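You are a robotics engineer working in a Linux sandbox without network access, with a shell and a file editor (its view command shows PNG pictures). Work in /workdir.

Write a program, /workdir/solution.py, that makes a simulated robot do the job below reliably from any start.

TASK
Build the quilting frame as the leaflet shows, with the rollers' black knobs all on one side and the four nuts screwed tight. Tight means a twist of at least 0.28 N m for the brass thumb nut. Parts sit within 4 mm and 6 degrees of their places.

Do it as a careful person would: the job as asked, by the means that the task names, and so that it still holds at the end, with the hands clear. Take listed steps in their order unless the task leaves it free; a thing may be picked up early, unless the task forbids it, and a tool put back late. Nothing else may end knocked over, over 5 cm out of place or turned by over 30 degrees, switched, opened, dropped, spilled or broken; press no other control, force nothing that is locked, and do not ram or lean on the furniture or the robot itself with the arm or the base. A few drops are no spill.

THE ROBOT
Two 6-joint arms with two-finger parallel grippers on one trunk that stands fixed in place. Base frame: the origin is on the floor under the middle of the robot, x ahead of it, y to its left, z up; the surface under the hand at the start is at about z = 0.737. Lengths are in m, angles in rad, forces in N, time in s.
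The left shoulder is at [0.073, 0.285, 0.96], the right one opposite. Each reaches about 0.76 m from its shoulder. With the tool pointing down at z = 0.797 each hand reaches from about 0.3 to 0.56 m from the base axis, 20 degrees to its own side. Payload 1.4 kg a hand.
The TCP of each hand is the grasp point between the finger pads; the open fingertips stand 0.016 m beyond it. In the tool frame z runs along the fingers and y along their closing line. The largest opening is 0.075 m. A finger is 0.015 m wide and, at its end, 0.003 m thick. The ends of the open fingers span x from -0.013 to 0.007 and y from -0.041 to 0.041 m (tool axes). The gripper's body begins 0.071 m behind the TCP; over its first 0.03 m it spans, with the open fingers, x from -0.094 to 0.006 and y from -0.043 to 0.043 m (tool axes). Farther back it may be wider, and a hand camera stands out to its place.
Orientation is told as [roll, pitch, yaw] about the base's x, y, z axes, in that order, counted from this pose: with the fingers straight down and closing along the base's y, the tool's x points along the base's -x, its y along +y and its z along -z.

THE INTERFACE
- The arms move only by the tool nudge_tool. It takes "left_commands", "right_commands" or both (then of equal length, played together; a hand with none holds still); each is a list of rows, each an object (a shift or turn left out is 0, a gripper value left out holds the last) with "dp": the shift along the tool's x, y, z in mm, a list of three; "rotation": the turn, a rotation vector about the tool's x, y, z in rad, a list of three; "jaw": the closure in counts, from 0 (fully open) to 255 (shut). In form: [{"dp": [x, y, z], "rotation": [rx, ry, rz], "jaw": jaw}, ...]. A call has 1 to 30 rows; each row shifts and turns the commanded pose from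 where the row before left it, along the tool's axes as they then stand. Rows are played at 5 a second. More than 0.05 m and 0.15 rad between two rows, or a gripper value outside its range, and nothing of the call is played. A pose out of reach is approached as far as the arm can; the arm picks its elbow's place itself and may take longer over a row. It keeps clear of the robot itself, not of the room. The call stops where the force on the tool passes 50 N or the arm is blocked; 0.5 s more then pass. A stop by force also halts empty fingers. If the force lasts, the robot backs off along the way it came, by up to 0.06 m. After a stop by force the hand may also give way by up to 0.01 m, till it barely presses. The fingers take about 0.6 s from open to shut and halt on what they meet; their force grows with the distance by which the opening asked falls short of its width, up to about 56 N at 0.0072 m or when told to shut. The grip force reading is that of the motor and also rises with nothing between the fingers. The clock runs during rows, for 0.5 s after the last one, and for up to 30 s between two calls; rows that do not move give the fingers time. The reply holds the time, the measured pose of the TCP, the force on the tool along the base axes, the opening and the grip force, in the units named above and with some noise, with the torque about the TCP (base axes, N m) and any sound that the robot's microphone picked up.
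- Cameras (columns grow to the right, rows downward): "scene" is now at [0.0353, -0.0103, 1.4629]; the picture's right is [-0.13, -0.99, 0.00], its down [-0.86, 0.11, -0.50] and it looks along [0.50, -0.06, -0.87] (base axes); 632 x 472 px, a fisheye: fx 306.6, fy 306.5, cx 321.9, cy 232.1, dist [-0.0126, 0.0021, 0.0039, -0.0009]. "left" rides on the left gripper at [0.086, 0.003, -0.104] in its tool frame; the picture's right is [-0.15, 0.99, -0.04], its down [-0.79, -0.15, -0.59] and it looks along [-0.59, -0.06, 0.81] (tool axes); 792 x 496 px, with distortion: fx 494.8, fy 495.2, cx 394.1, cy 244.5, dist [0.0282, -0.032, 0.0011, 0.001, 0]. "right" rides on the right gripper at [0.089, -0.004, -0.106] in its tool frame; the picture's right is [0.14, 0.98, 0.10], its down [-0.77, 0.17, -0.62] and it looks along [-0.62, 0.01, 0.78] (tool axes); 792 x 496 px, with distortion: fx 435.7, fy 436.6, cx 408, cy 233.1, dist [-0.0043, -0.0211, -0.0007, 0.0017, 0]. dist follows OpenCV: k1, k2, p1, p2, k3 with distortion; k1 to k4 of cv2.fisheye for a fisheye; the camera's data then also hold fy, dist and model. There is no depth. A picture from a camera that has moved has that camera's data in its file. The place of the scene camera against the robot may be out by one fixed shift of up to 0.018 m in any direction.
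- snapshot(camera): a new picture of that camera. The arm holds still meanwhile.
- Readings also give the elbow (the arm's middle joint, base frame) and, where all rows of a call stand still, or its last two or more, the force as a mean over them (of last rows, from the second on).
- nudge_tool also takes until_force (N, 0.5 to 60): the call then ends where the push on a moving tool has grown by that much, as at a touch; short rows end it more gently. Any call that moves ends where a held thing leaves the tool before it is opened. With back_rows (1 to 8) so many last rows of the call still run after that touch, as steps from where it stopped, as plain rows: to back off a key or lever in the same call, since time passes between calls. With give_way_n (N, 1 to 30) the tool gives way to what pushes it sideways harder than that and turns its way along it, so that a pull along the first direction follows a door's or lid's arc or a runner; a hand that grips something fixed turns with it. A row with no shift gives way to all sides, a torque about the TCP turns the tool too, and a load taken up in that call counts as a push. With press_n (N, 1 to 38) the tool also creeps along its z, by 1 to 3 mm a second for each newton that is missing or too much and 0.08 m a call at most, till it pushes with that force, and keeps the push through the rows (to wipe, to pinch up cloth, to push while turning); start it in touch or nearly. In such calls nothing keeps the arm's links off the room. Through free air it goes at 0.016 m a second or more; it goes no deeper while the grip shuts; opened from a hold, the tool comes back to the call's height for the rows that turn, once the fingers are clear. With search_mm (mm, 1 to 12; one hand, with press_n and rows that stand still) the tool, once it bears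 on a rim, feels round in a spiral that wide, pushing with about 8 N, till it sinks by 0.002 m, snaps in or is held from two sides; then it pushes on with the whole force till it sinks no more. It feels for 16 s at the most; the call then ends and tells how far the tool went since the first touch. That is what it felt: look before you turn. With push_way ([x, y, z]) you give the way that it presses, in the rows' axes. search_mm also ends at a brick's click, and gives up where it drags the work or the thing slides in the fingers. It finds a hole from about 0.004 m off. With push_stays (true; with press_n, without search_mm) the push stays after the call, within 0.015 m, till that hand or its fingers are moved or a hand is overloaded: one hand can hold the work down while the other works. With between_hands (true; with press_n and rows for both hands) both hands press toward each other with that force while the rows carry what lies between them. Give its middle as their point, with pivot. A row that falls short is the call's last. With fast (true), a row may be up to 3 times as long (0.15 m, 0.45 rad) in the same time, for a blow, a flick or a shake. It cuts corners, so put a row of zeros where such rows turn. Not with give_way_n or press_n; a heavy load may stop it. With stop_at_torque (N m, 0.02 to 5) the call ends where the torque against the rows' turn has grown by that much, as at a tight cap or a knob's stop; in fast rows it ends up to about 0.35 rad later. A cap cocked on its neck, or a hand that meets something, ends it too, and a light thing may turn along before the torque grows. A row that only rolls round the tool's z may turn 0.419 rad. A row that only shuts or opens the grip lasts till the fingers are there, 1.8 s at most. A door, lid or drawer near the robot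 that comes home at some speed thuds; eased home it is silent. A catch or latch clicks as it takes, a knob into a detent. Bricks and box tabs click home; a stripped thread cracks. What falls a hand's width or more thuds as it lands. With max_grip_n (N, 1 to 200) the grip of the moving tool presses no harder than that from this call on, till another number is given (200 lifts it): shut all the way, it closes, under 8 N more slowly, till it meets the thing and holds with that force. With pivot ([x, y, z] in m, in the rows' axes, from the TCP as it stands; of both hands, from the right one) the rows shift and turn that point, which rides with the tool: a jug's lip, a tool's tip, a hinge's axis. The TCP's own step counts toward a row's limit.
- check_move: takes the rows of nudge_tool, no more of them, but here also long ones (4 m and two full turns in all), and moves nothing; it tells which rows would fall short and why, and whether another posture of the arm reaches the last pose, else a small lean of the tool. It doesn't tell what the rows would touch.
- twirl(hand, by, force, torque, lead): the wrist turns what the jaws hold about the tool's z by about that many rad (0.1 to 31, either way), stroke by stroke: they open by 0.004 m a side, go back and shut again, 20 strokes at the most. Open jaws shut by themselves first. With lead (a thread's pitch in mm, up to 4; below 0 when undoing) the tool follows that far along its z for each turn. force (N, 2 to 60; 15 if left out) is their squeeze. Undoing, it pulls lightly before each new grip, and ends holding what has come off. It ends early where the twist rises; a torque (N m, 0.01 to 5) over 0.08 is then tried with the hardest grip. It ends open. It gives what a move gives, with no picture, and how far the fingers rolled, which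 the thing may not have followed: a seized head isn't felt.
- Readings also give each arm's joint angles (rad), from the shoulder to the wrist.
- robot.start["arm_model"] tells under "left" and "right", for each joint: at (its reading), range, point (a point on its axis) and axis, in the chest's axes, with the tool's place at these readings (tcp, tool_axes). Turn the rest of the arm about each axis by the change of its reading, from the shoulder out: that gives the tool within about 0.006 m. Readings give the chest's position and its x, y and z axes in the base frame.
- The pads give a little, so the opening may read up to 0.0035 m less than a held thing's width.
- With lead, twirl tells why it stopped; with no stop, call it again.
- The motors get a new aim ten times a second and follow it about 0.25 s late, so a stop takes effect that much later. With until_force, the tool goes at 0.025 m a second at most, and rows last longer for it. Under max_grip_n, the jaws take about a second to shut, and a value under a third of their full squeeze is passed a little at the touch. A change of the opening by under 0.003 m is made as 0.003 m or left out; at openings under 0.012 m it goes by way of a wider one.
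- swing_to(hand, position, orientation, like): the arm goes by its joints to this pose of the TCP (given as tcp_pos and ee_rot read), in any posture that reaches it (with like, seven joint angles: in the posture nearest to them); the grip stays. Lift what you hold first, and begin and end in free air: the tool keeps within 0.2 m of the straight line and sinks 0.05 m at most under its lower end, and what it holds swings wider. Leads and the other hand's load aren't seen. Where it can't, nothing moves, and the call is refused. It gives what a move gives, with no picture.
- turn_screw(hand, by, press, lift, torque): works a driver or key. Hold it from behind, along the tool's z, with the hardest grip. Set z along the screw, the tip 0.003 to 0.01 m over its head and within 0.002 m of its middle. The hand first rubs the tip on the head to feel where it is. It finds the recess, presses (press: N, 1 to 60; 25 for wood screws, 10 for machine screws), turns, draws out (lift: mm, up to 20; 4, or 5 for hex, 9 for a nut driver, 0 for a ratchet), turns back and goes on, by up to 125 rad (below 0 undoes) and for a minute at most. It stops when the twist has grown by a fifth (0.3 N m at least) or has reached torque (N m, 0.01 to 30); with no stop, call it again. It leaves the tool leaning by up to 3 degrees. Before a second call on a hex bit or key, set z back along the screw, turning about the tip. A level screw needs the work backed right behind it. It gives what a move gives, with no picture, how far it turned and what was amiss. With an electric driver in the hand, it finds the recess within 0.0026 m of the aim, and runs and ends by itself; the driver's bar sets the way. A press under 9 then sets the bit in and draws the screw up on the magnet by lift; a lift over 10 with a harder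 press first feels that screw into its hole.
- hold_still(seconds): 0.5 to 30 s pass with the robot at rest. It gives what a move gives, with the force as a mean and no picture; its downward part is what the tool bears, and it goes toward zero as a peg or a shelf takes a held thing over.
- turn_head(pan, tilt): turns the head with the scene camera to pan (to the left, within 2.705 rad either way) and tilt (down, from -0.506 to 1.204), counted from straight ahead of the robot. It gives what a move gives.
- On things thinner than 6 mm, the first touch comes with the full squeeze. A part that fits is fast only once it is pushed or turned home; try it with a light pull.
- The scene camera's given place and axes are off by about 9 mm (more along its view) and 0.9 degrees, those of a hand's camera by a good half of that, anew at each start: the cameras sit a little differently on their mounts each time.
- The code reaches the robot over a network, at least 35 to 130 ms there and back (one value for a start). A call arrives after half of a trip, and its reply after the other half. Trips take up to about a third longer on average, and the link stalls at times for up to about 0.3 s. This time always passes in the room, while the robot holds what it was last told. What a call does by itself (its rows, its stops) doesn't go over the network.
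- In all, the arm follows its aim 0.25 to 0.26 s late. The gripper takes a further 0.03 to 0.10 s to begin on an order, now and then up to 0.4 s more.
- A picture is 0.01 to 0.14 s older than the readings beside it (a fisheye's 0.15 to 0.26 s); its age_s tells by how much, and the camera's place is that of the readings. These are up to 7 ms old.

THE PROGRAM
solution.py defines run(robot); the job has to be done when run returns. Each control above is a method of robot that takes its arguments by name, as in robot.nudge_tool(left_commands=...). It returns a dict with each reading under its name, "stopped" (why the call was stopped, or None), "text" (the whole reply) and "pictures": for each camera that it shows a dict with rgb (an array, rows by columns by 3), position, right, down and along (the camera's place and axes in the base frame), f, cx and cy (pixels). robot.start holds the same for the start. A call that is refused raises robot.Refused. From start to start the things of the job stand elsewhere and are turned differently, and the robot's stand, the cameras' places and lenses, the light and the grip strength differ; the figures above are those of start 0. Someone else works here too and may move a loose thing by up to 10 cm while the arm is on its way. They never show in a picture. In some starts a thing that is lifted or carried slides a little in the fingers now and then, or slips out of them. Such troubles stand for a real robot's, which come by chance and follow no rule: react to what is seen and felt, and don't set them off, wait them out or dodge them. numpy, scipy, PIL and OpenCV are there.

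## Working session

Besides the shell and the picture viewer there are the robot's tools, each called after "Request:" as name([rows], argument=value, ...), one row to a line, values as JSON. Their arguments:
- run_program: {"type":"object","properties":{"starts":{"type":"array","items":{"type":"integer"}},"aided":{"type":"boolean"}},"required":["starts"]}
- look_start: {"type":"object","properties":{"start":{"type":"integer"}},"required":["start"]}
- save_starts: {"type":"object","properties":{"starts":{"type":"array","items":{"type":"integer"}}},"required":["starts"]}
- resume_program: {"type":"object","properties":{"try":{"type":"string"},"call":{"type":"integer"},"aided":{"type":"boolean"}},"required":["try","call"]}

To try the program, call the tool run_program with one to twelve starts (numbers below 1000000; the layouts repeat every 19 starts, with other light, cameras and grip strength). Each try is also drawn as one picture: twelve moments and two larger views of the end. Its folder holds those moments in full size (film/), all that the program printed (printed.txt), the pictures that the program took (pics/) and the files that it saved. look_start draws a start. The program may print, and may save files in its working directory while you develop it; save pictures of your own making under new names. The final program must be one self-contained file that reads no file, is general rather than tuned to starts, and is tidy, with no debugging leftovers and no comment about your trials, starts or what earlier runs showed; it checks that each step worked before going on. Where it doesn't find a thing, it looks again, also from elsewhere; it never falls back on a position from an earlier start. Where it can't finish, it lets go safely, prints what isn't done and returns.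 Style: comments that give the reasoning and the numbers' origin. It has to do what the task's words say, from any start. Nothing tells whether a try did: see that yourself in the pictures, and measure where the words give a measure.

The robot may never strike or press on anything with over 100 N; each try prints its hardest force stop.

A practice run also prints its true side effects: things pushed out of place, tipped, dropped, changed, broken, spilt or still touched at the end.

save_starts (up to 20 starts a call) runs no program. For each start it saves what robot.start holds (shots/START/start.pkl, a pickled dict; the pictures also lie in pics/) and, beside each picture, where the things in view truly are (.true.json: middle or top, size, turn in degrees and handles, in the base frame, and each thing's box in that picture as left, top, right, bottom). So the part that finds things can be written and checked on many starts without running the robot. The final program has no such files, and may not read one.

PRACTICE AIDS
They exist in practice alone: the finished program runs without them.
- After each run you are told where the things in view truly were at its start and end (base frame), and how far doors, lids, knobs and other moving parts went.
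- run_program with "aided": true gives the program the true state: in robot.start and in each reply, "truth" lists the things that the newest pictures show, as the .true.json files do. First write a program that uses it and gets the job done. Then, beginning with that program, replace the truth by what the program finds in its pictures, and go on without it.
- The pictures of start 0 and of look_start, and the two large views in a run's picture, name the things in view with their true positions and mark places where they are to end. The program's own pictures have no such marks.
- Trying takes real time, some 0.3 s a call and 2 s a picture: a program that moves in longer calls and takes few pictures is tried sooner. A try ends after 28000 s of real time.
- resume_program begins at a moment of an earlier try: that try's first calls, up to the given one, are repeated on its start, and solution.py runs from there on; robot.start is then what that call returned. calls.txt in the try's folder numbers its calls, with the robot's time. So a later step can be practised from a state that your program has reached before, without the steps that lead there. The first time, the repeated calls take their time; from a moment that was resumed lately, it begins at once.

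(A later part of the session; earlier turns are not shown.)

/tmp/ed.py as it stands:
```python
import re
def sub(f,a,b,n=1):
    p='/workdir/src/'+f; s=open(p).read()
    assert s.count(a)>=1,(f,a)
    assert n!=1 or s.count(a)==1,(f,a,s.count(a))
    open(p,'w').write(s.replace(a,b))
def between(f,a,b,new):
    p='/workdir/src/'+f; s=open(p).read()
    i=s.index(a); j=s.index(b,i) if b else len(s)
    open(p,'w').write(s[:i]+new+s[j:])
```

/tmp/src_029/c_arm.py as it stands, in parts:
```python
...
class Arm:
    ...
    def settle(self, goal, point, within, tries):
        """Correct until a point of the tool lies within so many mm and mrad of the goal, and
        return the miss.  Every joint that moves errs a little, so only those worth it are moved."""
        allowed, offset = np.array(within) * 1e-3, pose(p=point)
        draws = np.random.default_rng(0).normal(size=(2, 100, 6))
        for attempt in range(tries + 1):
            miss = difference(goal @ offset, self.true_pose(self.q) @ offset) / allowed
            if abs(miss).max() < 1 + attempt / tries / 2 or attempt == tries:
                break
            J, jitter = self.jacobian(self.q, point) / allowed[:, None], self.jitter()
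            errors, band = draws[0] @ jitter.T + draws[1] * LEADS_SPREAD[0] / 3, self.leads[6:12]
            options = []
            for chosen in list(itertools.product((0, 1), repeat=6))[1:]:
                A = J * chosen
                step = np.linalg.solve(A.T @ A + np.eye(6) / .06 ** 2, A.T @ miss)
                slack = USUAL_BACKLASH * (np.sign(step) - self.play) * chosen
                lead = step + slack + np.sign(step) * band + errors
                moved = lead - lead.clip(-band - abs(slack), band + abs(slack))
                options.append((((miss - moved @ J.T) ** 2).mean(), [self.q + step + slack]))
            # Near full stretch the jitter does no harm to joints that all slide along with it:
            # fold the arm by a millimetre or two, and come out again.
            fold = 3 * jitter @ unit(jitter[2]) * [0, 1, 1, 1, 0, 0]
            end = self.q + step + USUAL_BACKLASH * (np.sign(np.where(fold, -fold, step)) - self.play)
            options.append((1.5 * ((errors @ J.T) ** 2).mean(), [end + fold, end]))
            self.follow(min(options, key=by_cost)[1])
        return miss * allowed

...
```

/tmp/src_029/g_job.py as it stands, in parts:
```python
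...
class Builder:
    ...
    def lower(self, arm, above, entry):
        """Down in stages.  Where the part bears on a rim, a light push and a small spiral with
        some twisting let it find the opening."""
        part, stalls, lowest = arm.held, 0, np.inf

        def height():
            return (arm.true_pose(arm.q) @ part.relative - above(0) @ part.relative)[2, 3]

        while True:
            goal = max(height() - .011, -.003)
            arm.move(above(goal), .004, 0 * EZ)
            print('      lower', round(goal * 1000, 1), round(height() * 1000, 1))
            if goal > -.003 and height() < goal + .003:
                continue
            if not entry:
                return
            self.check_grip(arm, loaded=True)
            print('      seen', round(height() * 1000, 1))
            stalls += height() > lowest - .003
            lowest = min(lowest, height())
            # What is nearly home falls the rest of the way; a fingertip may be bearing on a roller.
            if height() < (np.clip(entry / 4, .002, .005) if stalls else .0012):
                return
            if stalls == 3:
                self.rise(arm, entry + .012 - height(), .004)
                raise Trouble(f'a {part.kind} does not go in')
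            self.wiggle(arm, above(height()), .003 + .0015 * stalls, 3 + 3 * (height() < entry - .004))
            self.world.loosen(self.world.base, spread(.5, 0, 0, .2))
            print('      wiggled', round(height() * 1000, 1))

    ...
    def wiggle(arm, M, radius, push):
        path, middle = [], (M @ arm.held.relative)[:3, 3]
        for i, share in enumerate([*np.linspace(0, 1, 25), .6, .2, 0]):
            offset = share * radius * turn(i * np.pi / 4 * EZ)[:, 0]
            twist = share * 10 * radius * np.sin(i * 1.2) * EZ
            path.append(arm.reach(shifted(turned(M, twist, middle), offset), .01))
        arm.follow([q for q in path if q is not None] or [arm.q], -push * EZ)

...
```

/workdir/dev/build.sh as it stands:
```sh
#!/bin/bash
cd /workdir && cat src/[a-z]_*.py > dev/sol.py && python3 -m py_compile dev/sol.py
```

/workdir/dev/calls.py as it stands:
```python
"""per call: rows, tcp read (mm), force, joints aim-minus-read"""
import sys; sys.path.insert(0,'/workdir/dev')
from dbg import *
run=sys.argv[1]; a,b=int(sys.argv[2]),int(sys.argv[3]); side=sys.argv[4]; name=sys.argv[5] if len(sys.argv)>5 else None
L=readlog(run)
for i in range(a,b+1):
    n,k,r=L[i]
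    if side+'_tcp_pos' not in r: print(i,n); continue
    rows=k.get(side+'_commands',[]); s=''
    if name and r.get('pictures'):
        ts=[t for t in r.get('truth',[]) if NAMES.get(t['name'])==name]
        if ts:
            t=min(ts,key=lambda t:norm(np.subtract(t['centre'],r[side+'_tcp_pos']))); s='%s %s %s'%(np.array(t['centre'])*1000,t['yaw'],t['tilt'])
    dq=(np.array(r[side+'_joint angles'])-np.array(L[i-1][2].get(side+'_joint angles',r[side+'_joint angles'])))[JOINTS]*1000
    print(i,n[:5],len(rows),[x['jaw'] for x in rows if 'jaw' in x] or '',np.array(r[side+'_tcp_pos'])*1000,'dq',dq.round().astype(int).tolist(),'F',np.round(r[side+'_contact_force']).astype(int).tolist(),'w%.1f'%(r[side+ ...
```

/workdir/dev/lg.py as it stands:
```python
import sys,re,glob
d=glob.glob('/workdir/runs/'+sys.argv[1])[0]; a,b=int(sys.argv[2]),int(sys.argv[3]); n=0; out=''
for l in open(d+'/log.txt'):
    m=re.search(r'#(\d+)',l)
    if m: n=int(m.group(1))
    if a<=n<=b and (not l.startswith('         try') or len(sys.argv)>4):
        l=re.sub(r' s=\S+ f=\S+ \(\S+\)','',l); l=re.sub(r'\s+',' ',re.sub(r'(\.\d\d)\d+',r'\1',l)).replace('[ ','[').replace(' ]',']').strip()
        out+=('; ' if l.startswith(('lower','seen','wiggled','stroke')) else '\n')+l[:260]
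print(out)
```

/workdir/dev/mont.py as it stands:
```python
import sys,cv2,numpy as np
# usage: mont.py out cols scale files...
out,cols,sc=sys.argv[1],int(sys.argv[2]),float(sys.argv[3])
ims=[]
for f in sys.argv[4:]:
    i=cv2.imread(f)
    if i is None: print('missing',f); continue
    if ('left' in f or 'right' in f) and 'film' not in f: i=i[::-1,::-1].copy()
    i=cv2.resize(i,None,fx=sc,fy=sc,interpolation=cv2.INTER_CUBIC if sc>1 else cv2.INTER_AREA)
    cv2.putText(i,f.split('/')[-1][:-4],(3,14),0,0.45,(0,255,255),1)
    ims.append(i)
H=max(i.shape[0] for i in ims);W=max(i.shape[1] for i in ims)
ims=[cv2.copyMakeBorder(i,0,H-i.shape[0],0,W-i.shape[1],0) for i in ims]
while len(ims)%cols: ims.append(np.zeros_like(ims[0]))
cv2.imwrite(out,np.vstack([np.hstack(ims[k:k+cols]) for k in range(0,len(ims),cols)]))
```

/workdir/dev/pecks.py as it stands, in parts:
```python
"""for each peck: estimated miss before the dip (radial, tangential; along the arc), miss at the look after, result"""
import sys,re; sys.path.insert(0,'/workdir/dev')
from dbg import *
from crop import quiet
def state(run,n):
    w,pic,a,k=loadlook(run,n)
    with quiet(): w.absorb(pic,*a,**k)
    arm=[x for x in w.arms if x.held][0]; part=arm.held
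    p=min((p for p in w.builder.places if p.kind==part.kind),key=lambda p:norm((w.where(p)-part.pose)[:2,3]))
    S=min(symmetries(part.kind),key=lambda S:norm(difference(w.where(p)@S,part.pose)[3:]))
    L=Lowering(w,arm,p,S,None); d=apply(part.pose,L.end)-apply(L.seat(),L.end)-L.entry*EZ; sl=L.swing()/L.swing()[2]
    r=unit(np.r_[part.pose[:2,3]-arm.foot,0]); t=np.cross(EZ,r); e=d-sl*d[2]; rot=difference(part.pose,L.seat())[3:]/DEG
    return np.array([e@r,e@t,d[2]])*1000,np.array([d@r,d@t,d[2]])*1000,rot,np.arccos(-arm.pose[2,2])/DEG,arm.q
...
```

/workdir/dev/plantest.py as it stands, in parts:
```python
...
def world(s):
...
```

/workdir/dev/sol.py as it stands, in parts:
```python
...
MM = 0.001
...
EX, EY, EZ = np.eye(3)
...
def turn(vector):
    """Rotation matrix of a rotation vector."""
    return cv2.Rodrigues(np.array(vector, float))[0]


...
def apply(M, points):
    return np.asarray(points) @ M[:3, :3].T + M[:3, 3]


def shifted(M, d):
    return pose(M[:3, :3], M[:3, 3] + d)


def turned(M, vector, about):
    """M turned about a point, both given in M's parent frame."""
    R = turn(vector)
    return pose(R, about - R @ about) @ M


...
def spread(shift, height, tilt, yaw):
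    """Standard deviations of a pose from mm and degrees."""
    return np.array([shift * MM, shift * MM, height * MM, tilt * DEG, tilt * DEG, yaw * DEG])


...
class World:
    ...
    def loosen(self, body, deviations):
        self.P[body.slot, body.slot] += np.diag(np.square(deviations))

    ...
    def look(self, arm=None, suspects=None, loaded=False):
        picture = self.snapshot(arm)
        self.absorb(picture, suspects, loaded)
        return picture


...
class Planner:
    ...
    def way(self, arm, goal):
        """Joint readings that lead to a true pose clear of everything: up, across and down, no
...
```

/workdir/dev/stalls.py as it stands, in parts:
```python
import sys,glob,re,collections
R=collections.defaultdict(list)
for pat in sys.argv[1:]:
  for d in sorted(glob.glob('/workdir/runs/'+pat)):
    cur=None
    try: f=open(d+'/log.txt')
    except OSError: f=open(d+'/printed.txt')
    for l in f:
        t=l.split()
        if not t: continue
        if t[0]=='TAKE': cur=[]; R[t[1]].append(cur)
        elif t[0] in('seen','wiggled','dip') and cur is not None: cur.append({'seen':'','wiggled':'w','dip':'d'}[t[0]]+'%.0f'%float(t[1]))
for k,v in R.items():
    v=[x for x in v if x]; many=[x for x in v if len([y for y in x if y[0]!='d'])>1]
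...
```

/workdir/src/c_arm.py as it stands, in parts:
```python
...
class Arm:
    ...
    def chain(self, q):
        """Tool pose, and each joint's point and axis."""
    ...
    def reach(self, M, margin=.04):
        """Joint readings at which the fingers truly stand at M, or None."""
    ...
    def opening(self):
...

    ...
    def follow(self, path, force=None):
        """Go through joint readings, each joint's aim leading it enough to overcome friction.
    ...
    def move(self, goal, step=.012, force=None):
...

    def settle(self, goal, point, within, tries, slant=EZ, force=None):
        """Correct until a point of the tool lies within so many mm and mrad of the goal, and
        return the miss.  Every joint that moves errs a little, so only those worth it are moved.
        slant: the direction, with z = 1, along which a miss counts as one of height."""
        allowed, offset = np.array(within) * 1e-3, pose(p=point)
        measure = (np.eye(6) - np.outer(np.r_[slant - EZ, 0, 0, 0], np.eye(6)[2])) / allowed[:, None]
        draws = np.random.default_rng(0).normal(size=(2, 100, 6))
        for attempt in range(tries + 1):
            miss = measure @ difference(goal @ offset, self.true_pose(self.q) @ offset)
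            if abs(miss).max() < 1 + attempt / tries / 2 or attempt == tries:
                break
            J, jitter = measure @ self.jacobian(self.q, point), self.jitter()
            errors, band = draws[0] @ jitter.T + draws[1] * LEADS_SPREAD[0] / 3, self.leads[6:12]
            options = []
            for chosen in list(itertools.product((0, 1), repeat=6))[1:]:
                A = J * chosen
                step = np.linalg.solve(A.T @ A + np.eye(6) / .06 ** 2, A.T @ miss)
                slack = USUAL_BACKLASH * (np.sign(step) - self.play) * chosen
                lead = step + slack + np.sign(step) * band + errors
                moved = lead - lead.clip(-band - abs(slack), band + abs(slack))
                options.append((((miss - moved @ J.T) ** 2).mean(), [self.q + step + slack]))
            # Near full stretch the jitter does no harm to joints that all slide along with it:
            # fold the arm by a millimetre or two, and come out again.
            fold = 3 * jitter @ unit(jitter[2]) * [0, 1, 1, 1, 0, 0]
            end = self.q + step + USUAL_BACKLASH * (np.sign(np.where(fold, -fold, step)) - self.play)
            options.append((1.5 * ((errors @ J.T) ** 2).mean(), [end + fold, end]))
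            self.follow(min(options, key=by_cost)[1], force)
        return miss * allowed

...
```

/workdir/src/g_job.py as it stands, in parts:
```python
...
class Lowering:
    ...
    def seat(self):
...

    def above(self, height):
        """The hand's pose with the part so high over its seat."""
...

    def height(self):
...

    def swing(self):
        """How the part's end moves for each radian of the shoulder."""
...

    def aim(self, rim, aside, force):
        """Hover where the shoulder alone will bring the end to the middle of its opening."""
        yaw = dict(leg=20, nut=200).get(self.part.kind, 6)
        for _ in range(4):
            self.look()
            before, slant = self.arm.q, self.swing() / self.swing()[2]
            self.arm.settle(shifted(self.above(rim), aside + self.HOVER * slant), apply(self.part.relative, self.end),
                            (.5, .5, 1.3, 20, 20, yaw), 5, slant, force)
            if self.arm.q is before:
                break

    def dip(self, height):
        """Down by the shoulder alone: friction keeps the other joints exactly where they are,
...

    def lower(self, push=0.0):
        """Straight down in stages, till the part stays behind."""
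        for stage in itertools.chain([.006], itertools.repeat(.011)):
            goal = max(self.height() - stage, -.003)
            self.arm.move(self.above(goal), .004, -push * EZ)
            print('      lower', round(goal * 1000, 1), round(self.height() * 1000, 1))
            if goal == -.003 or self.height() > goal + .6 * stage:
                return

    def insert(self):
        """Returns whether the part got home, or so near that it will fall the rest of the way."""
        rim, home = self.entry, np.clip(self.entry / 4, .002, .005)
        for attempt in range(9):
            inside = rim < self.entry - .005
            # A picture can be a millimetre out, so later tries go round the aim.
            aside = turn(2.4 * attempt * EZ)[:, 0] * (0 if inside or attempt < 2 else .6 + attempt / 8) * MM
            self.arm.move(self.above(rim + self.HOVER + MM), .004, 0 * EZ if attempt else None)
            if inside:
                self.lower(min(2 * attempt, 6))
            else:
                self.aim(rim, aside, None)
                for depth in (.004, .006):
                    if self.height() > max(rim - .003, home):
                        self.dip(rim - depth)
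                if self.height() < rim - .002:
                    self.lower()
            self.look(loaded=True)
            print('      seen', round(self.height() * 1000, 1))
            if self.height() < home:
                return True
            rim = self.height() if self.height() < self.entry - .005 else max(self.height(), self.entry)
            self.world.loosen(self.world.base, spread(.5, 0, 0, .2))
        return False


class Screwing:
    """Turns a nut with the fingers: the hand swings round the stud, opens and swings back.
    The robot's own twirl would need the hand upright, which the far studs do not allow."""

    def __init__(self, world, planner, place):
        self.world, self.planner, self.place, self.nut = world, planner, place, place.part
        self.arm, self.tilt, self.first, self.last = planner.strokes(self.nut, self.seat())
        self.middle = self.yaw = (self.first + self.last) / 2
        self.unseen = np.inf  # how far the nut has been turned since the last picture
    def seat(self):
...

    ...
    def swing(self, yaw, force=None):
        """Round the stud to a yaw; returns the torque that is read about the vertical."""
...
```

```bash
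cd /workdir && sed -i 's/    with quiet(): w.absorb(pic,\*a,\*\*k)/    dbg._absorb(w,pic,*a,**k)/; s/^from crop import quiet/import dbg/' dev/pecks.py && python dev/pecks.py leg 030_start143 030_start139 030_start144 030_start133
```

```text
* leg 90 tilt29 [-0.   0.3  4.8] [ 0.4  0.3 -0.7] -> [ 0.1 -1.7 -0. ] 14.1 14.1 dq [-5 12  5 -6  4 -8]
 leg 112 tilt30 [0.4 0.5 2.4] [ 0.1 -0.3  0.3] -> [ -0.1   0.3 -14.4] 17.0 11.0 5.7 dq 
* leg 161 tilt36 [0.3 0.  2.3] [-0.1  0.1  0.7] -> [  0.6   0.6 -14.7] 15.4 12.6 9.3 dq 
* leg 207 tilt54 [ 0.1 -0.2  3.3] [-0.5 -0.4  1. ] -> [ 0.2 -0.3 -1.3] 13.9 13.6 dq [ 0 10  1 -2 -1  1]
 leg 226 tilt53 [0.1 1.  2.5] [0.2 0.2 0.1] -> [ 4.5 -1.6 -1.9] 12.7 12.2 12.7 dq [ -1   9  14 -40  10  -5]
 leg 252 tilt53 [-0.5 -1.7  3.2] [ 0.9  0.4 -0.5] -> [-0.4 -0.8 -0.8] 18.2 14.1 dq [ 1  8 -2  1 -5 -1]
 leg 275 tilt53 [-0.   0.7  2.3] [ 0.8  0.4 -0.8] -> [-0.2  1.1 -1.1] 17.1 14.4 dq [ -7  10  -1  -2 -11  10]
 leg 299 tilt53 [-1.2 -0.   2.2] [-1.1 -0.3  0.7] -> [-0.8 -0.2 -0.2] 16.7 14.7 dq [ 0  8  0 -1  0  2]
 leg 320 tilt53 [ 1.1 -0.8  3.7] [ 1.   0.3 -0.3] -> [ 0.3 -0.5 -0.9] 14.3 14.0 dq [-1 11  1 -1 -1 -1]
 leg 330 tilt53 [-0.1  1.5  2.6] [0.3 0.2 0.2] -> [0.2 1.3 0.1] 17.0 14.8 dq [-2  8  0 -2  2  0]
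 leg 340 tilt53 [-1.3 -1.1  1.8] [-0.6  0.1  0.6] -> [-0.4 -1.5 -0.4] 16.1 14.1 dq [ 0  7  0 -2 -1  1]
 leg 359 tilt53 [ 1.2 -1.2  3.3] [ 0.5  0.1 -0.6] -> [  1.2  -0.8 -14.7] 18.1 11.2 3.9 dq 
* leg 416 tilt59 [-0.2  0.5  3.6] [ 1.6 -0.3 -1.2] -> [-0.5  0.7 -1.2] 14.1 13.2 dq [ 0 16 -2 -6  3  9]
 leg 440 tilt59 [0.  0.1 3.4] [ 1.   0.4 -0.5] -> [-0.2  0.1 -1.5] 14.1 13.9 dq [-3 15 -1 -4 -2  3]
 leg 462 tilt61 [-0.5 -0.5  2.7] [ 0.8  0.5 -1.2] -> [ 0.2 -0.4 -2.1] 14.4 13.8 dq [-3 15 -1 -7  0  0]
 leg 485 tilt62 [-0.9  2.4  2.9] [ 2.2  0.9 -0. ] -> [  1.2  -0.1 -15. ] 15.7 12.8 9.4 dq 
* leg 529 tilt23 [-0.1  0.3  2.4] [ 0.  -0.3  0.7] -> [-0.4  0.5 -6.2] 10.4 8.4 dq 
* leg 80 tilt67 [-0.3 -0.3  2. ] [ 0.3  0.3 -0.1] -> [ 0.7 -0.4 -1.5] 13.2 13.1 13.1 dq [ -4  20   5 -32  -4   1]
 leg 98 tilt68 [ 1.1 -0.1  3.2] [ 0.3 -0.5 -0.4] -> [  0.3  -0.2 -15.3] 15.0 12.5 5.7 dq 
* leg 138 tilt39 [0.1 0.4 4.1] [ 0.4 -0.1 -0.4] -> [-0.2  0.5 -1.4] 15.9 13.8 dq [ 0 13 -1  0 -1 -1]
 leg 160 tilt39 [-0.2  0.2  2.7] [-0.4 -0.2  0.1] -> [ 1.  -0.  -1.5] 13.2 13.1 11.1 dq [ -6   5  14 -19  -5   2]
 leg 183 tilt39 [-1.2 -1.1  2.4] [ 0.1 -0.2 -0.7] -> [-0.8 -0.5 -0.9] 16.2 14.5 dq [ 1  8  1 -1  0  9]
 leg 196 tilt38 [1.1 0.7 2.9] [ 0.4  0.3 -0.9] -> [  0.6  -0.  -15. ] 11.3 4.1 0.1 dq 
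* leg 239 tilt52 [-0.1  0.2  2.8] [ 0.1 -0.3  0.3] -> [  0.8   0.4 -15.3] 13.4 13.2 2.9 dq 
* leg 288 tilt22 [-0.6  0.2  2.7] [-0.  -0.3 -1.1] -> [-0.3 -0.2 -1.5] 14.8 14.0 dq [ 2 12  0 -3  1 -1]
 leg 299 tilt22 [ 0.3 -0.1  3.2] [-0.2 -0.2  0.4] -> [  0.3   0.  -15.2] 12.9 10.5 5.7 dq 
* leg 59 tilt66 [-0.2  0.1  3.6] [-0.6 -0.   0.9] -> [-0.1 -0.1 -1.9] 14.6 14.2 dq [-3  9  6 -4 -1 -1]
 leg 77 tilt66 [0.3 0.2 4.5] [-0.2 -0.3  0.3] -> [  0.6  -0.5 -15.7] 14.4 13.1 6.5 dq 
* leg 132 tilt23 [ 0.5 -0.   0.8] [-0.  -0.2  0.4] -> [ 0.2  0.1 -4.5] 18.6 13.0 11.3 dq [ -4  15   5 -12   4  10]
 leg 152 tilt23 [1.2 1.  1.8] [ 0.2 -0.1  0.1] -> [ 0.2  0.2 -0.8] 17.3 14.8 dq [  4   8   3  -3   0 -16]
 leg 174 tilt23 [-0.  -1.   4.5] [-0.1 -0.4 -0.5] -> [-0.1 -0.7 -0.1] 16.1 15.5 dq [ 1 13  0 -2  0  1]
 leg 190 tilt22 [0.4 0.6 3.4] [0.1 0.  0.7] -> [  0.2  -0.1 -16.2] 13.9 13.6 4.2 dq 
* leg 241 tilt30 [-0.8  0.3  1.5] [0.  0.4 0.1] -> [  0.1  -0.  -15.7] 16.2 13.8 9.6 dq 
* leg 288 tilt15 [0.3 0.4 3.1] [-0.   0.1  0.4] -> [ -0.1   0.1 -15.6] 14.1 14.0 6.3 dq 
* leg 55 tilt45 [-0.1 -0.1  3.5] [-0.6 -0.5  0.6] -> [  0.2  -0.1 -15.5] 12.3 12.2 8.3 dq 
* leg 108 tilt16 [-0.7  0.4  1.9] [-0.2 -0.5 -0.6] -> [-0.7 -0.3 -1.4] 15.9 13.6 dq [-5 11  2 -2 -2 11]
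 leg 127 tilt16 [-0.2 -0.4  3.9] [-0.1 -0.3 -1.1] -> [-0.8 -0.2 -1.4] 14.1 13.6 dq [ 1 16  1 -3  0 -1]
 leg 153 tilt15 [ 0.1 -1.6  2.9] [ 0.4 -0.2  1.3] -> [  0.2   0.1 -14.6] 13.1 9.3 4.7 dq 
* leg 200 tilt15 [-0.7 -0.2  2.2] [0.2 0.1 0.9] -> [ -0.1   0.1 -14.5] 11.0 5.4 0.2 dq 
* leg 239 tilt15 [ 0.3 -0.3  2.9] [-0.  -0.2 -1. ] -> [ -0.1  -0.  -14.7] 12.8 10.9 4.5 dq 
```

```bash
cd /workdir && cat > /tmp/e3.py <<'E'
import sys; sys.path.insert(0,'/workdir/dev')
from ed import *
f='g_job.py'
between(f,'    def aim(self, rim','    def dip','''    def aim(self, rim, aside):
        """Hover where the shoulder alone will bring the end to the middle of its opening."""
        yaw = dict(leg=15, nut=200).get(self.part.kind, 6)
        for _ in range(3):
            self.look()
            before, slant = self.arm.q, self.swing() / self.swing()[2]
            self.arm.settle(shifted(self.above(rim), aside + self.HOVER * slant), apply(self.part.relative, self.end),
                            (.5, .5, 1.3, 20, 20, yaw), 5, slant)
            if self.arm.q is before:
                break

''')
between(f,'    def insert(self','class Screwing','''    def wiggle(self, radius, push):
        """A push with a small spiral and some twisting slips a part off a rounded edge."""
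        M, path = self.above(self.height()), []
        for i, share in enumerate([*np.linspace(0, 1, 21), .6, .2, 0]):
            offset = share * radius * turn(i * np.pi / 4 * EZ)[:, 0]
            twist = share * 10 * radius * np.sin(i * 1.2) * EZ
            path.append(self.arm.reach(shifted(turned(M, twist, self.seat()[:3, 3]), offset), .01))
        self.arm.follow([q for q in path if q is not None] or [self.arm.q], -push * EZ)
        print('      wiggled', round(self.height() * 1000, 1))

    def insert(self):
        """Returns whether the part got home, or so near that it will fall the rest of the way."""
        rim, home = self.entry, np.clip(self.entry / 4, .002, .005)
        for attempt in range(9):
            if rim < self.entry:  # it is in, but binds
                self.wiggle(.004, 5)
            else:
                # A picture can be a millimetre out, so later tries go round the aim.
                aside = turn(2.4 * attempt * EZ)[:, 0] * (attempt > 1) * (.5 + attempt / 10) * MM
                self.arm.move(self.above(rim + self.HOVER + MM), .004, 0 * EZ if attempt else None)
                self.aim(rim, aside)
                self.dip(rim - .005)
                if self.height() > max(rim - .004, home):
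                    self.wiggle(.004, 3)
            if self.height() < min(rim, self.entry - .003):
                self.lower()
            self.look(loaded=True)
            print('      seen', round(self.height() * 1000, 1))
            if self.height() < home:
                return True
            rim = self.height() if self.height() < self.entry - .004 else max(self.height(), self.entry)
            self.world.loosen(self.world.base, spread(.5, 0, 0, .2))
        return False


''')
sub(f,'def lower(self, push=0.0):','def lower(self):')
sub(f,'self.arm.move(self.above(goal), .004, -push * EZ)','self.arm.move(self.above(goal), .004, -EZ * bool(self.entry))')
sub(f,'''        for stage in itertools.chain([.006], itertools.repeat(.011)):
            goal = max(self.height() - stage, -.003)
''','''        while True:
            goal = max(self.height() - .009, -.003)
''')
sub(f,'self.height() > goal + .6 * stage','self.height() > goal + .005')
sub('c_arm.py','slant=EZ, force=None):','slant=EZ):')
sub('c_arm.py','self.follow(min(options, key=by_cost)[1], force)','self.follow(min(options, key=by_cost)[1])')
E
python /tmp/e3.py && bash dev/build.sh
```

```text
(no output)
```

Request:
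run_program(starts=[118,143,141,139], aided=true)

```text
start 118: the program ran to its end; ended at 682 s after 184 calls; force stops 0; side effects: the hand isn't clear of frame leg1; picture: runs/031_start118/film.png
truly, at the start (base frame, m): frame leg middle [0.473, -0.389, 0.819], turned 95.0 degrees; frame leg middle [0.539, -0.383, 0.819], turned 95.0 degrees; frame leg middle [0.604, -0.378, 0.819], turned 95.0 degrees; frame leg middle [0.669, -0.373, 0.819], turned 95.0 degrees; notched rail middle [0.527, 0.178, 0.764], turned -165.0 degrees; notched rail middle [0.717, -0.037, 0.753], turned -86.0 degrees; quilt roller middle [0.511, 0.357, 0.77], turned 5.0 degrees; quilt roller middle [0.516, 0.301, 0.77], turned 5.0 degrees; quilt roller middle [0.52, 0.245, 0.77], turned 5.0 degrees; keeper bar middle [0.451, -0.298, 0.758], turned 174.0 degrees; keeper bar middle [0.625, -0.319, 0.758], turned 14.0 degrees; brass thumb nut middle [0.444, 0.072, 0.759], turned -146.0 degrees; brass thumb nut middle [0.437, -0.005, 0.759], turned 36.0 degrees; brass thumb nut middle [0.448, -0.049, 0.759], turned 68.0 degrees; brass thumb nut middle [0.453, -0.086, 0.759], turned -52.0 degrees
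truly, at the end (base frame, m): frame leg middle [0.473, -0.389, 0.819], turned 95.0 degrees; frame leg middle [0.539, -0.383, 0.819], turned 95.0 degrees; frame leg middle [0.604, -0.378, 0.819], turned 95.0 degrees; frame leg middle [0.669, -0.373, 0.819], turned 95.0 degrees; notched rail middle [0.527, 0.178, 0.764], turned -165.0 degrees; notched rail middle [0.494, -0.274, 0.771], turned -115.0 degrees; quilt roller middle [0.511, 0.357, 0.77], turned 5.0 degrees; quilt roller middle [0.516, 0.301, 0.77], turned 5.0 degrees; quilt roller middle [0.52, 0.245, 0.77], turned 5.0 degrees; keeper bar middle [0.451, -0.298, 0.758], turned 174.0 degrees; keeper bar middle [0.625, -0.319, 0.758], turned 14.0 degrees; brass thumb nut middle [0.444, 0.072, 0.759], turned -146.0 degrees; brass thumb nut middle [0.437, -0.005, 0.759], turned 36.0 degrees; brass thumb nut middle [0.448, -0.049, 0.759], turned 68.0 degrees; brass thumb nut middle [0.453, -0.086, 0.759], turned -52.0 degrees; project board middle [0.541, -0.012, 0.759], turned -85.0 degrees
Trying again, as a rail is no longer where it was.
Trying again, as a rail is no longer where it was.
Trying again, as a rail is no longer where it was.
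Trying again, as a rail is no longer where it was.
Trying again, as a rail is no longer where it was.
Trying again, as a rail is no longer where it was.
Trying again, as a rail is no longer where it was.
! CRASH sol.Trouble: a rail is no longer where it was
real 691 s, cpu 295 s

start 143: the program ran to its end; ended at 710 s after 360 calls; force stops 0; side effects: none; picture: runs/031_start143/film.png
truly, at the start (base frame, m): frame leg middle [0.456, -0.245, 0.81], turned 93.0 degrees; frame leg middle [0.521, -0.242, 0.81], turned 93.0 degrees; frame leg middle [0.586, -0.239, 0.81], turned 93.0 degrees; frame leg middle [0.652, -0.236, 0.81], turned -174.0 degrees; notched rail middle [0.533, 0.332, 0.755], turned 180.0 degrees; notched rail middle [0.718, -0.185, 0.746], turned 97.0 degrees; quilt roller middle [0.521, 0.496, 0.761], turned 3.0 degrees; quilt roller middle [0.524, 0.44, 0.761], turned 3.0 degrees; quilt roller middle [0.526, 0.384, 0.761], turned 3.0 degrees; keeper bar middle [0.575, -0.123, 0.75], turned 179.0 degrees; keeper bar middle [0.556, -0.158, 0.75], turned 180.0 degrees; brass thumb nut middle [0.433, 0.204, 0.751], turned -131.0 degrees; brass thumb nut middle [0.445, 0.133, 0.751], turned 27.0 degrees; brass thumb nut middle [0.401, 0.094, 0.751], turned 75.0 degrees; brass thumb nut middle [0.408, 0.008, 0.751], turned -67.0 degrees
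truly, at the end (base frame, m): frame leg middle [0.487, 0.246, 0.81], turned 91.0 degrees; frame leg middle [0.633, 0.004, 0.81], turned 1.0 degrees; frame leg middle [0.627, 0.25, 0.81], turned -179.0 degrees; frame leg middle [0.493, 0.0, 0.81], turned -179.0 degrees; notched rail middle [0.557, 0.247, 0.839], turned -179.0 degrees; notched rail middle [0.562, 0.002, 0.839], turned 2.0 degrees; quilt roller middle [0.521, 0.496, 0.761], turned 3.0 degrees; quilt roller middle [0.524, 0.44, 0.761], turned 3.0 degrees; quilt roller middle [0.526, 0.384, 0.761], turned 3.0 degrees; keeper bar middle [0.575, -0.123, 0.75], turned 179.0 degrees; keeper bar middle [0.555, -0.158, 0.75], turned 180.0 degrees; brass thumb nut middle [0.433, 0.204, 0.751], turned -131.0 degrees; brass thumb nut middle [0.445, 0.133, 0.751], turned 27.0 degrees; brass thumb nut middle [0.401, 0.094, 0.751], turned 75.0 degrees; brass thumb nut middle [0.408, 0.008, 0.751], turned -67.0 degrees
real 867 s, cpu 122 s

start 141: the program ran to its end; ended at 604 s after 308 calls; force stops 0; side effects: none; picture: runs/031_start141/film.png
truly, at the start (base frame, m): frame leg middle [0.391, -0.404, 0.824], turned 88.0 degrees; frame leg middle [0.459, -0.406, 0.824], turned 88.0 degrees; frame leg middle [0.527, -0.408, 0.824], turned 88.0 degrees; notched rail middle [0.518, 0.173, 0.767], turned 175.0 degrees; notched rail middle [0.535, -0.477, 0.755], turned -9.0 degrees; quilt roller middle [0.513, 0.36, 0.773], turned -2.0 degrees; quilt roller middle [0.512, 0.302, 0.773], turned -2.0 degrees; quilt roller middle [0.51, 0.244, 0.773], turned -2.0 degrees; keeper bar middle [0.507, -0.294, 0.761], turned 152.0 degrees; keeper bar middle [0.443, -0.337, 0.761],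 turned -12.0 degrees; brass thumb nut middle [0.387, 0.093, 0.762], turned 82.0 degrees; brass thumb nut middle [0.383, -0.015, 0.762], turned -26.0 degrees; brass thumb nut middle [0.381, -0.068, 0.762], turned -170.0 degrees; brass thumb nut middle [0.397, -0.132, 0.762], turned -85.0 degrees; project board middle [0.503, -0.024, 0.762], turned -92.0 degrees; frame base middle [0.537, -0.025, 0.765], turned -92.0 degrees
truly, at the end (base frame, m): frame leg middle [0.462, 0.101, 0.824], turned 179.0 degrees; frame leg middle [0.603, -0.157, 0.824], turned 89.0 degrees; frame leg middle [0.607, 0.099, 0.824], turned 179.0 degrees; frame leg middle [0.458, -0.155, 0.824], turned 179.0 degrees; notched rail middle [0.534, 0.101, 0.854], turned 179.0 degrees; notched rail middle [0.531, -0.157, 0.854], turned -1.0 degrees; quilt roller middle [0.513, 0.36, 0.773], turned -2.0 degrees; quilt roller middle [0.512, 0.302, 0.773], turned -2.0 degrees; quilt roller middle [0.51, 0.244, 0.773], turned -2.0 degrees; keeper bar middle [0.507, -0.294, 0.761], turned 152.0 degrees; keeper bar middle [0.443, -0.337, 0.761], turned -12.0 degrees; brass thumb nut middle [0.387, 0.093, 0.762], turned 82.0 degrees; brass thumb nut middle [0.383, -0.015, 0.762], turned -26.0 degrees; brass thumb nut middle [0.381, -0.068, 0.762], turned -170.0 degrees; brass thumb nut middle [0.397, -0.132, 0.762], turned -85.0 degrees
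real 734 s, cpu 128 s

start 139: the program ran to its end; ended at 592 s after 293 calls; force stops 0; side effects: none; picture: runs/031_start139/film.png
truly, at the start (base frame, m): frame leg middle [0.38, -0.323, 0.812], turned 90.0 degrees; frame leg middle [0.448, -0.323, 0.812], turned 90.0 degrees; frame leg middle [0.515, -0.324, 0.812], turned 90.0 degrees; frame leg middle [0.583, -0.324, 0.812], turned 90.0 degrees; notched rail middle [0.477, 0.259, 0.755], turned -178.0 degrees; notched rail middle [0.313, 0.026, 0.746], turned -92.0 degrees; quilt roller middle [0.485, 0.438, 0.761], turned 0.0 degrees; quilt roller middle [0.485, 0.381, 0.761], turned 0.0 degrees; quilt roller middle [0.485, 0.323, 0.761], turned 0.0 degrees; keeper bar middle [0.518, -0.179, 0.75], turned -172.0 degrees; keeper bar middle [0.493, -0.274, 0.75], turned -180.0 degrees; brass thumb nut middle [0.348, 0.17, 0.751], turned 1.0 degrees; brass thumb nut middle [0.369, 0.12, 0.751], turned 64.0 degrees; brass thumb nut middle [0.374, 0.019, 0.751], turned -76.0 degrees; brass thumb nut middle [0.381, -0.042, 0.751], turned -154.0 degrees; project board middle [0.483, 0.057, 0.751], turned -90.0 degrees
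truly, at the end (base frame, m): frame leg middle [0.586, 0.183, 0.812], turned 180.0 degrees; frame leg middle [0.442, 0.184, 0.812], turned 180.0 degrees; frame leg middle [0.586, -0.071, 0.812], turned 180.0 degrees; frame leg middle [0.442, -0.071, 0.812], turned -180.0 degrees; notched rail middle [0.514, 0.184, 0.842], turned -180.0 degrees; notched rail middle [0.514, -0.072, 0.842], turned 180.0 degrees; quilt roller middle [0.485, 0.438, 0.761], turned 0.0 degrees; quilt roller middle [0.485, 0.381, 0.761], turned 0.0 degrees; quilt roller middle [0.485, 0.323, 0.761], turned 0.0 degrees; keeper bar middle [0.518, -0.179, 0.75], turned -172.0 degrees; keeper bar middle [0.493, -0.275, 0.75], turned -180.0 degrees; brass thumb nut middle [0.348, 0.17, 0.751], turned 1.0 degrees; brass thumb nut middle [0.369, 0.12, 0.751], turned 64.0 degrees; brass thumb nut middle [0.374, 0.019, 0.751], turned -76.0 degrees; brass thumb nut middle [0.381, -0.042, 0.751], turned -154.0 degrees
real 700 s, cpu 109 s
```

```bash
cd /workdir && python dev/stalls.py '031*'; grep -hE "^TAKE|dip|wiggled" runs/031_start1[34]*/log.txt | awk '{if($1=="TAKE")printf "| %s ",$2; else printf "%s%.0f ",substr($1,1,1),$2}'; echo; python dev/lg.py 031_start118 20 75 all | cut -c1-130 | grep -v "^look #[0-9]* [a-z]* cam [0-9.]*mm [0-9.]*deg$" | grep -vE "^try.*(, -[0-9.]+\]|False)" | head -40
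```

```text
shove 0 with stalls 0 
early 0 with stalls 0 
leg 13 with stalls 11 d13 w5 0 | d13 w2 2 | d12 w-2 0 | d14 w-0 0 | d14 w4 0 | d14 w1 1 | d15 w3 1 | d14 w1 3 | d17 w3 2 | d12 w1 0 | d14 w3 1
rail 6 with stalls 2 d44 w32 1 | d44 w28 1
| early | leg d13 w5 | leg d13 w2 | leg d12 w-2 | leg d10 | rail d41 | rail d44 w32 | early | leg d14 w-0 | leg d14 w4 | leg d14 w1 | leg d11 | rail d41 | rail d42 | early | leg d15 w3 | leg d14 w1 | leg d17 w3 | leg d12 w1 | leg d14 w3 | rail d38 | rail d44 w28 

look #27 left cam 0.7mm 0.13deg leg5:0.57/34
try rail [0.53, 0.18] [0.86, 177.5, 57.1] True
try rail [0.53, 0.18] [0.73, 134.35, 21.54] True
try rail [0.53, 0.18] [0.59, 134.0, 10.26] True
try rail [0.53, 0.18] [0.76, 159.05, 20.65] True
try nut [0.45, 0.07] [0.78, 50.8, 7.13] True
try nut [0.45, 0.07] [0.72, 49.4, 3.94] True
TAKE shove rail 7.62 right 55.63 [9.1 -139.7 0.] True
look #33 right cam 3.6mm 0.46deg bas1:0.59/59 rai6:0.53/72
look #35 right cam 1.0mm 0.20deg boa0:0.58/17[0.4 -0.1 -1.][-0. -0. 0.] rai6:0.62/62
TAKE early 24.80 right 50.00 0.02
look #62 right cam 1.7mm 0.10deg rai6:0.78/67 ERR[1.1 -0.1 0.2] tilt 91/88.7
look #65 right cam 1.8mm 0.30deg rai6:0.80/84 ERR[-0.1 0.6 -0.3] tilt 90/89.5; lower 4.7 11.3
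look #70 right cam 0.8mm 0.12deg rai6:0.01/55
look #73 right cam 0.9mm 0.26deg rai6:0.59/149[10.9 2.5 0.3][-0. 0. 2.3] rol8:0.45/18
TAKE early 3.82 right 19.12 0.02
```

```bash
cd /workdir; python dev/lg.py 031_start118 73 125 all | cut -c1-150 | grep -v "^look #[0-9]* [a-z]* cam [0-9.]*mm [0-9.]*deg$" | grep -vE "^try.*(, -[0-9.]+\]|False)" | head -30; python dev/calls.py 031_start118 63 92 right rail | cut -c1-150
```

```text
look #73 right cam 0.9mm 0.26deg rai6:0.59/149[10.9 2.5 0.3][-0. 0. 2.3] rol8:0.45/18
TAKE early 3.82 right 19.12 0.02
look #79 right cam 1.3mm 0.51deg rai6:0.20/73
Trying again, as a rail is no longer where it was.
look #84 scene cam 1.1mm 0.08deg leg3:0.56/23 leg4:0.63/23 leg5:0.64/21
look #85 scene cam 0.5mm 0.03deg leg3:0.56/23 leg4:0.64/23 leg5:0.64/21
TAKE early 4.20 right 19.12 0.02
look #94 right cam 0.7mm 0.38deg rai6:0.20/74
Trying again, as a rail is no longer where it was.
look #99 scene cam 0.3mm 0.02deg leg3:0.57/23 leg4:0.63/23 leg5:0.63/21
look #100 scene cam 0.2mm 0.01deg leg3:0.56/23
TAKE early 4.20 right 19.12 0.02
look #109 right cam 0.5mm 0.34deg rai6:0.22/71
Trying again, as a rail is no longer where it was.
look #114 scene cam 0.1mm 0.01deg leg3:0.57/23 leg4:0.61/23 leg5:0.56/21
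look #115 scene cam 0.1mm 0.01deg leg3:0.57/23 leg5:0.65/21
TAKE early 4.26 right 19.12 0.02
look #124 right cam 0.3mm 0.29deg rai6:0.23/74
Trying again, as a rail is no longer where it was.
63 nudge 30  [ 484.5 -295.2  814.9] dq [0, 0, 0, 0, 0, 0] F [0, 1, 4] w25.7  
64 nudge 3  [ 487.6 -294.9  791.2] dq [0, 84, 23, -129, 0, 1] F [0, 0, 4] w25.7  
65 snapshot
66 nudge 4  [ 495.2 -296.3  788.6] dq [0, 0, 0, 0, 0, 0] F [-6, 1, 7] w25.7  
67 nudge 2  [ 495.3 -296.3  789.5] dq [0, -1, 0, -1, 1, 0] F [-3, 0, -1] w25.7  
68 nudge 1 [136] [ 495.5 -295.5  789.4] dq [1, 0, 0, 0, 2, 0] F [-3, -1, 0] w35.7  
69 nudge 6  [ 500.6 -294.2  828.8] dq [2, -117, -35, 138, 0, 0] F [1, -1, -6] w35.7  
70 snapshot
71 nudge 26  [ 399.6 -311.4  973.1] dq [0, 0, 0, 0, 0, 0] F [1, 1, -4] w35.7  
72 nudge 1 [0] [ 399.8 -311.7  975.1] dq [0, 0, -9, 8, -2, 0] F [-2, 1, -5] w74.7  
73 snapshot
74 nudge 19  [ 249.9 -499.8  990.6] dq [0, 0, 0, 0, 0, 0] F [8, -6, 2] w74.7  
75 swing 0  [ 250.8 -500.1  990.4] dq [2, 2, -2, -2, -2, -2] F [1, 0, -1] w74.7  
76 nudge 1 [148] [ 250.8 -500.3  990.3] dq [0, 0, 0, -1, 0, -2] F [1, -1, 0] w31.2  
77 nudge 30  [ 435.8 -273.5  856.3] dq [837, 458, -119, -266, -328, -1059] F [1, -1, 4] w31.2  
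78 nudge 10  [ 506.2 -257.   815.9] dq [30, 356, -469, 114, -9, -25] F [-15, -1, 0] w31.2  
79 snapshot
80 nudge 8  [ 505.3 -257.9  848.5] dq [0, 0, 0, 0, 0, 0] F [1, 0, -4] w31.2  
81 nudge 30  [ 320.9 -530.7  977.9] dq [-782, -482, 310, 110, 307, 974] F [1, 0, -4] w31.2  
82 nudge 11  [ 250.7 -498.   990.6] dq [-76, -304, 362, -61, 37, 122] F [7, -6, 3] w31.2  
83 swing 0  [ 251.2 -497.3  990.5] dq [0, 0, -2, 2, -4, -2] F [1, -1, 0] w31.2  
84 snapshot
85 snapshot
86 nudge 18  [ 404.9 -275.1  974.9] dq [0, 0, 0, 0, 0, 0] F [-10, -1, -3] w31.2  
87 nudge 1 [0] [ 404.9 -275.   974.9] dq [2, 0, 0, 0, 0, 1] F [-10, -2, -4] w74.7  
88 snapshot
89 nudge 19  [ 250.9 -497.1  989.6] dq [0, 0, 0, 0, 0, 0] F [7, -6, 3] w74.7  
90 swing 0  [ 251.9 -497.4  989.2] dq [2, 1, -2, -3, -2, 0] F [0, 0, 0] w74.7  
91 nudge 1 [148] [ 252.  -497.6  989.2] dq [0, 0, 0, 0, 0, 0] F [1, -2, 0] w31.5  
92 nudge 30  [ 432.8 -276.3  855. ] dq [824, 461, -120, -255, -324, -1086] F [2, -1, 4] w31.5  
```

```bash
cd /workdir && python dev/mont.py pics/a.png 2 0.7 runs/031_start118/dbg/0065.jpg runs/031_start118/dbg/0073.jpg; python dev/lg.py 031_start118 12 26 all | grep -E "keeper|^look" | cut -c1-110 | head -30
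```

```text
look #12 left cam 7.7mm 1.56deg boa0:0.61/185[0.4 2.2 -1.4][-0. 0. 0.2]
look #14 left cam 2.8mm 0.22deg boa0:0.58/172[-2.9 1.2 1.4][-0. 0. 0.3]
look #17 scene cam 1.5mm 0.13deg leg3:0.57/23 leg4:0.61/23 leg5:0.55/21
look #19 right cam 1.4mm 0.09deg
try keeper [0.63, -0.32] [0.85, 101.31, 20.2] True
try keeper [0.62, -0.32] [0.59, 71.47, -5.93] True
try keeper [0.72, -0.04] [0.63, 61.26, 0.4] False
try keeper [0.71, -0.05] [0.6, 59.87, 6.38] False
try keeper [0.77, 0.14] [0.3, 72.72, -22.09] False
try keeper [0.76, 0.14] [0.27, 95.25, -32.7] False
try keeper [0.78, 0.01] [0.23, 75.37, -24.92] False
try keeper [0.78, 0.01] [0.31, 91.23, -24.49] False
look #21 right cam 1.6mm 0.22deg
try keeper [0.45, -0.06] [0.07, 115.4, -66.11] False
try keeper [0.45, -0.07] [0.1, 93.79, -60.14] False
try keeper [0.76, 0.19] [0.27, 51.33, -10.12] False
try keeper [0.75, 0.18] [0.3, 66.04, -15.75] False
try keeper [0.51, -0.3] [0.05, 105.4, -66.32] True
try keeper [0.51, -0.3] [0.1, 70.5, -38.4] True
try keeper [0.53, -0.31] [0.17, 102.45, -55.11] True
try keeper [0.53, -0.31] [0.14, 55.4, -32.99] True
try keeper [0.45, -0.02] [0.48, 90.1, -19.5] False
try keeper [0.45, -0.02] [0.3, 84.94, -30.9] False
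look #23 right cam 1.2mm 0.20deg
try keeper [0.76, 0.15] [0.32, 80.03, -25.32] False
try keeper [0.76, 0.14] [0.28, 94.25, -31.27] False
try keeper [0.54, -0.32] [0.1, 90.3, -55.28] True
try keeper [0.53, -0.32] [0.26, 32.8, -16.08] True
try keeper [0.77, 0.12] [0.28, 73.67, -20.81] False
try keeper [0.77, 0.11] [0.37, 87.5, -18.76] False
```

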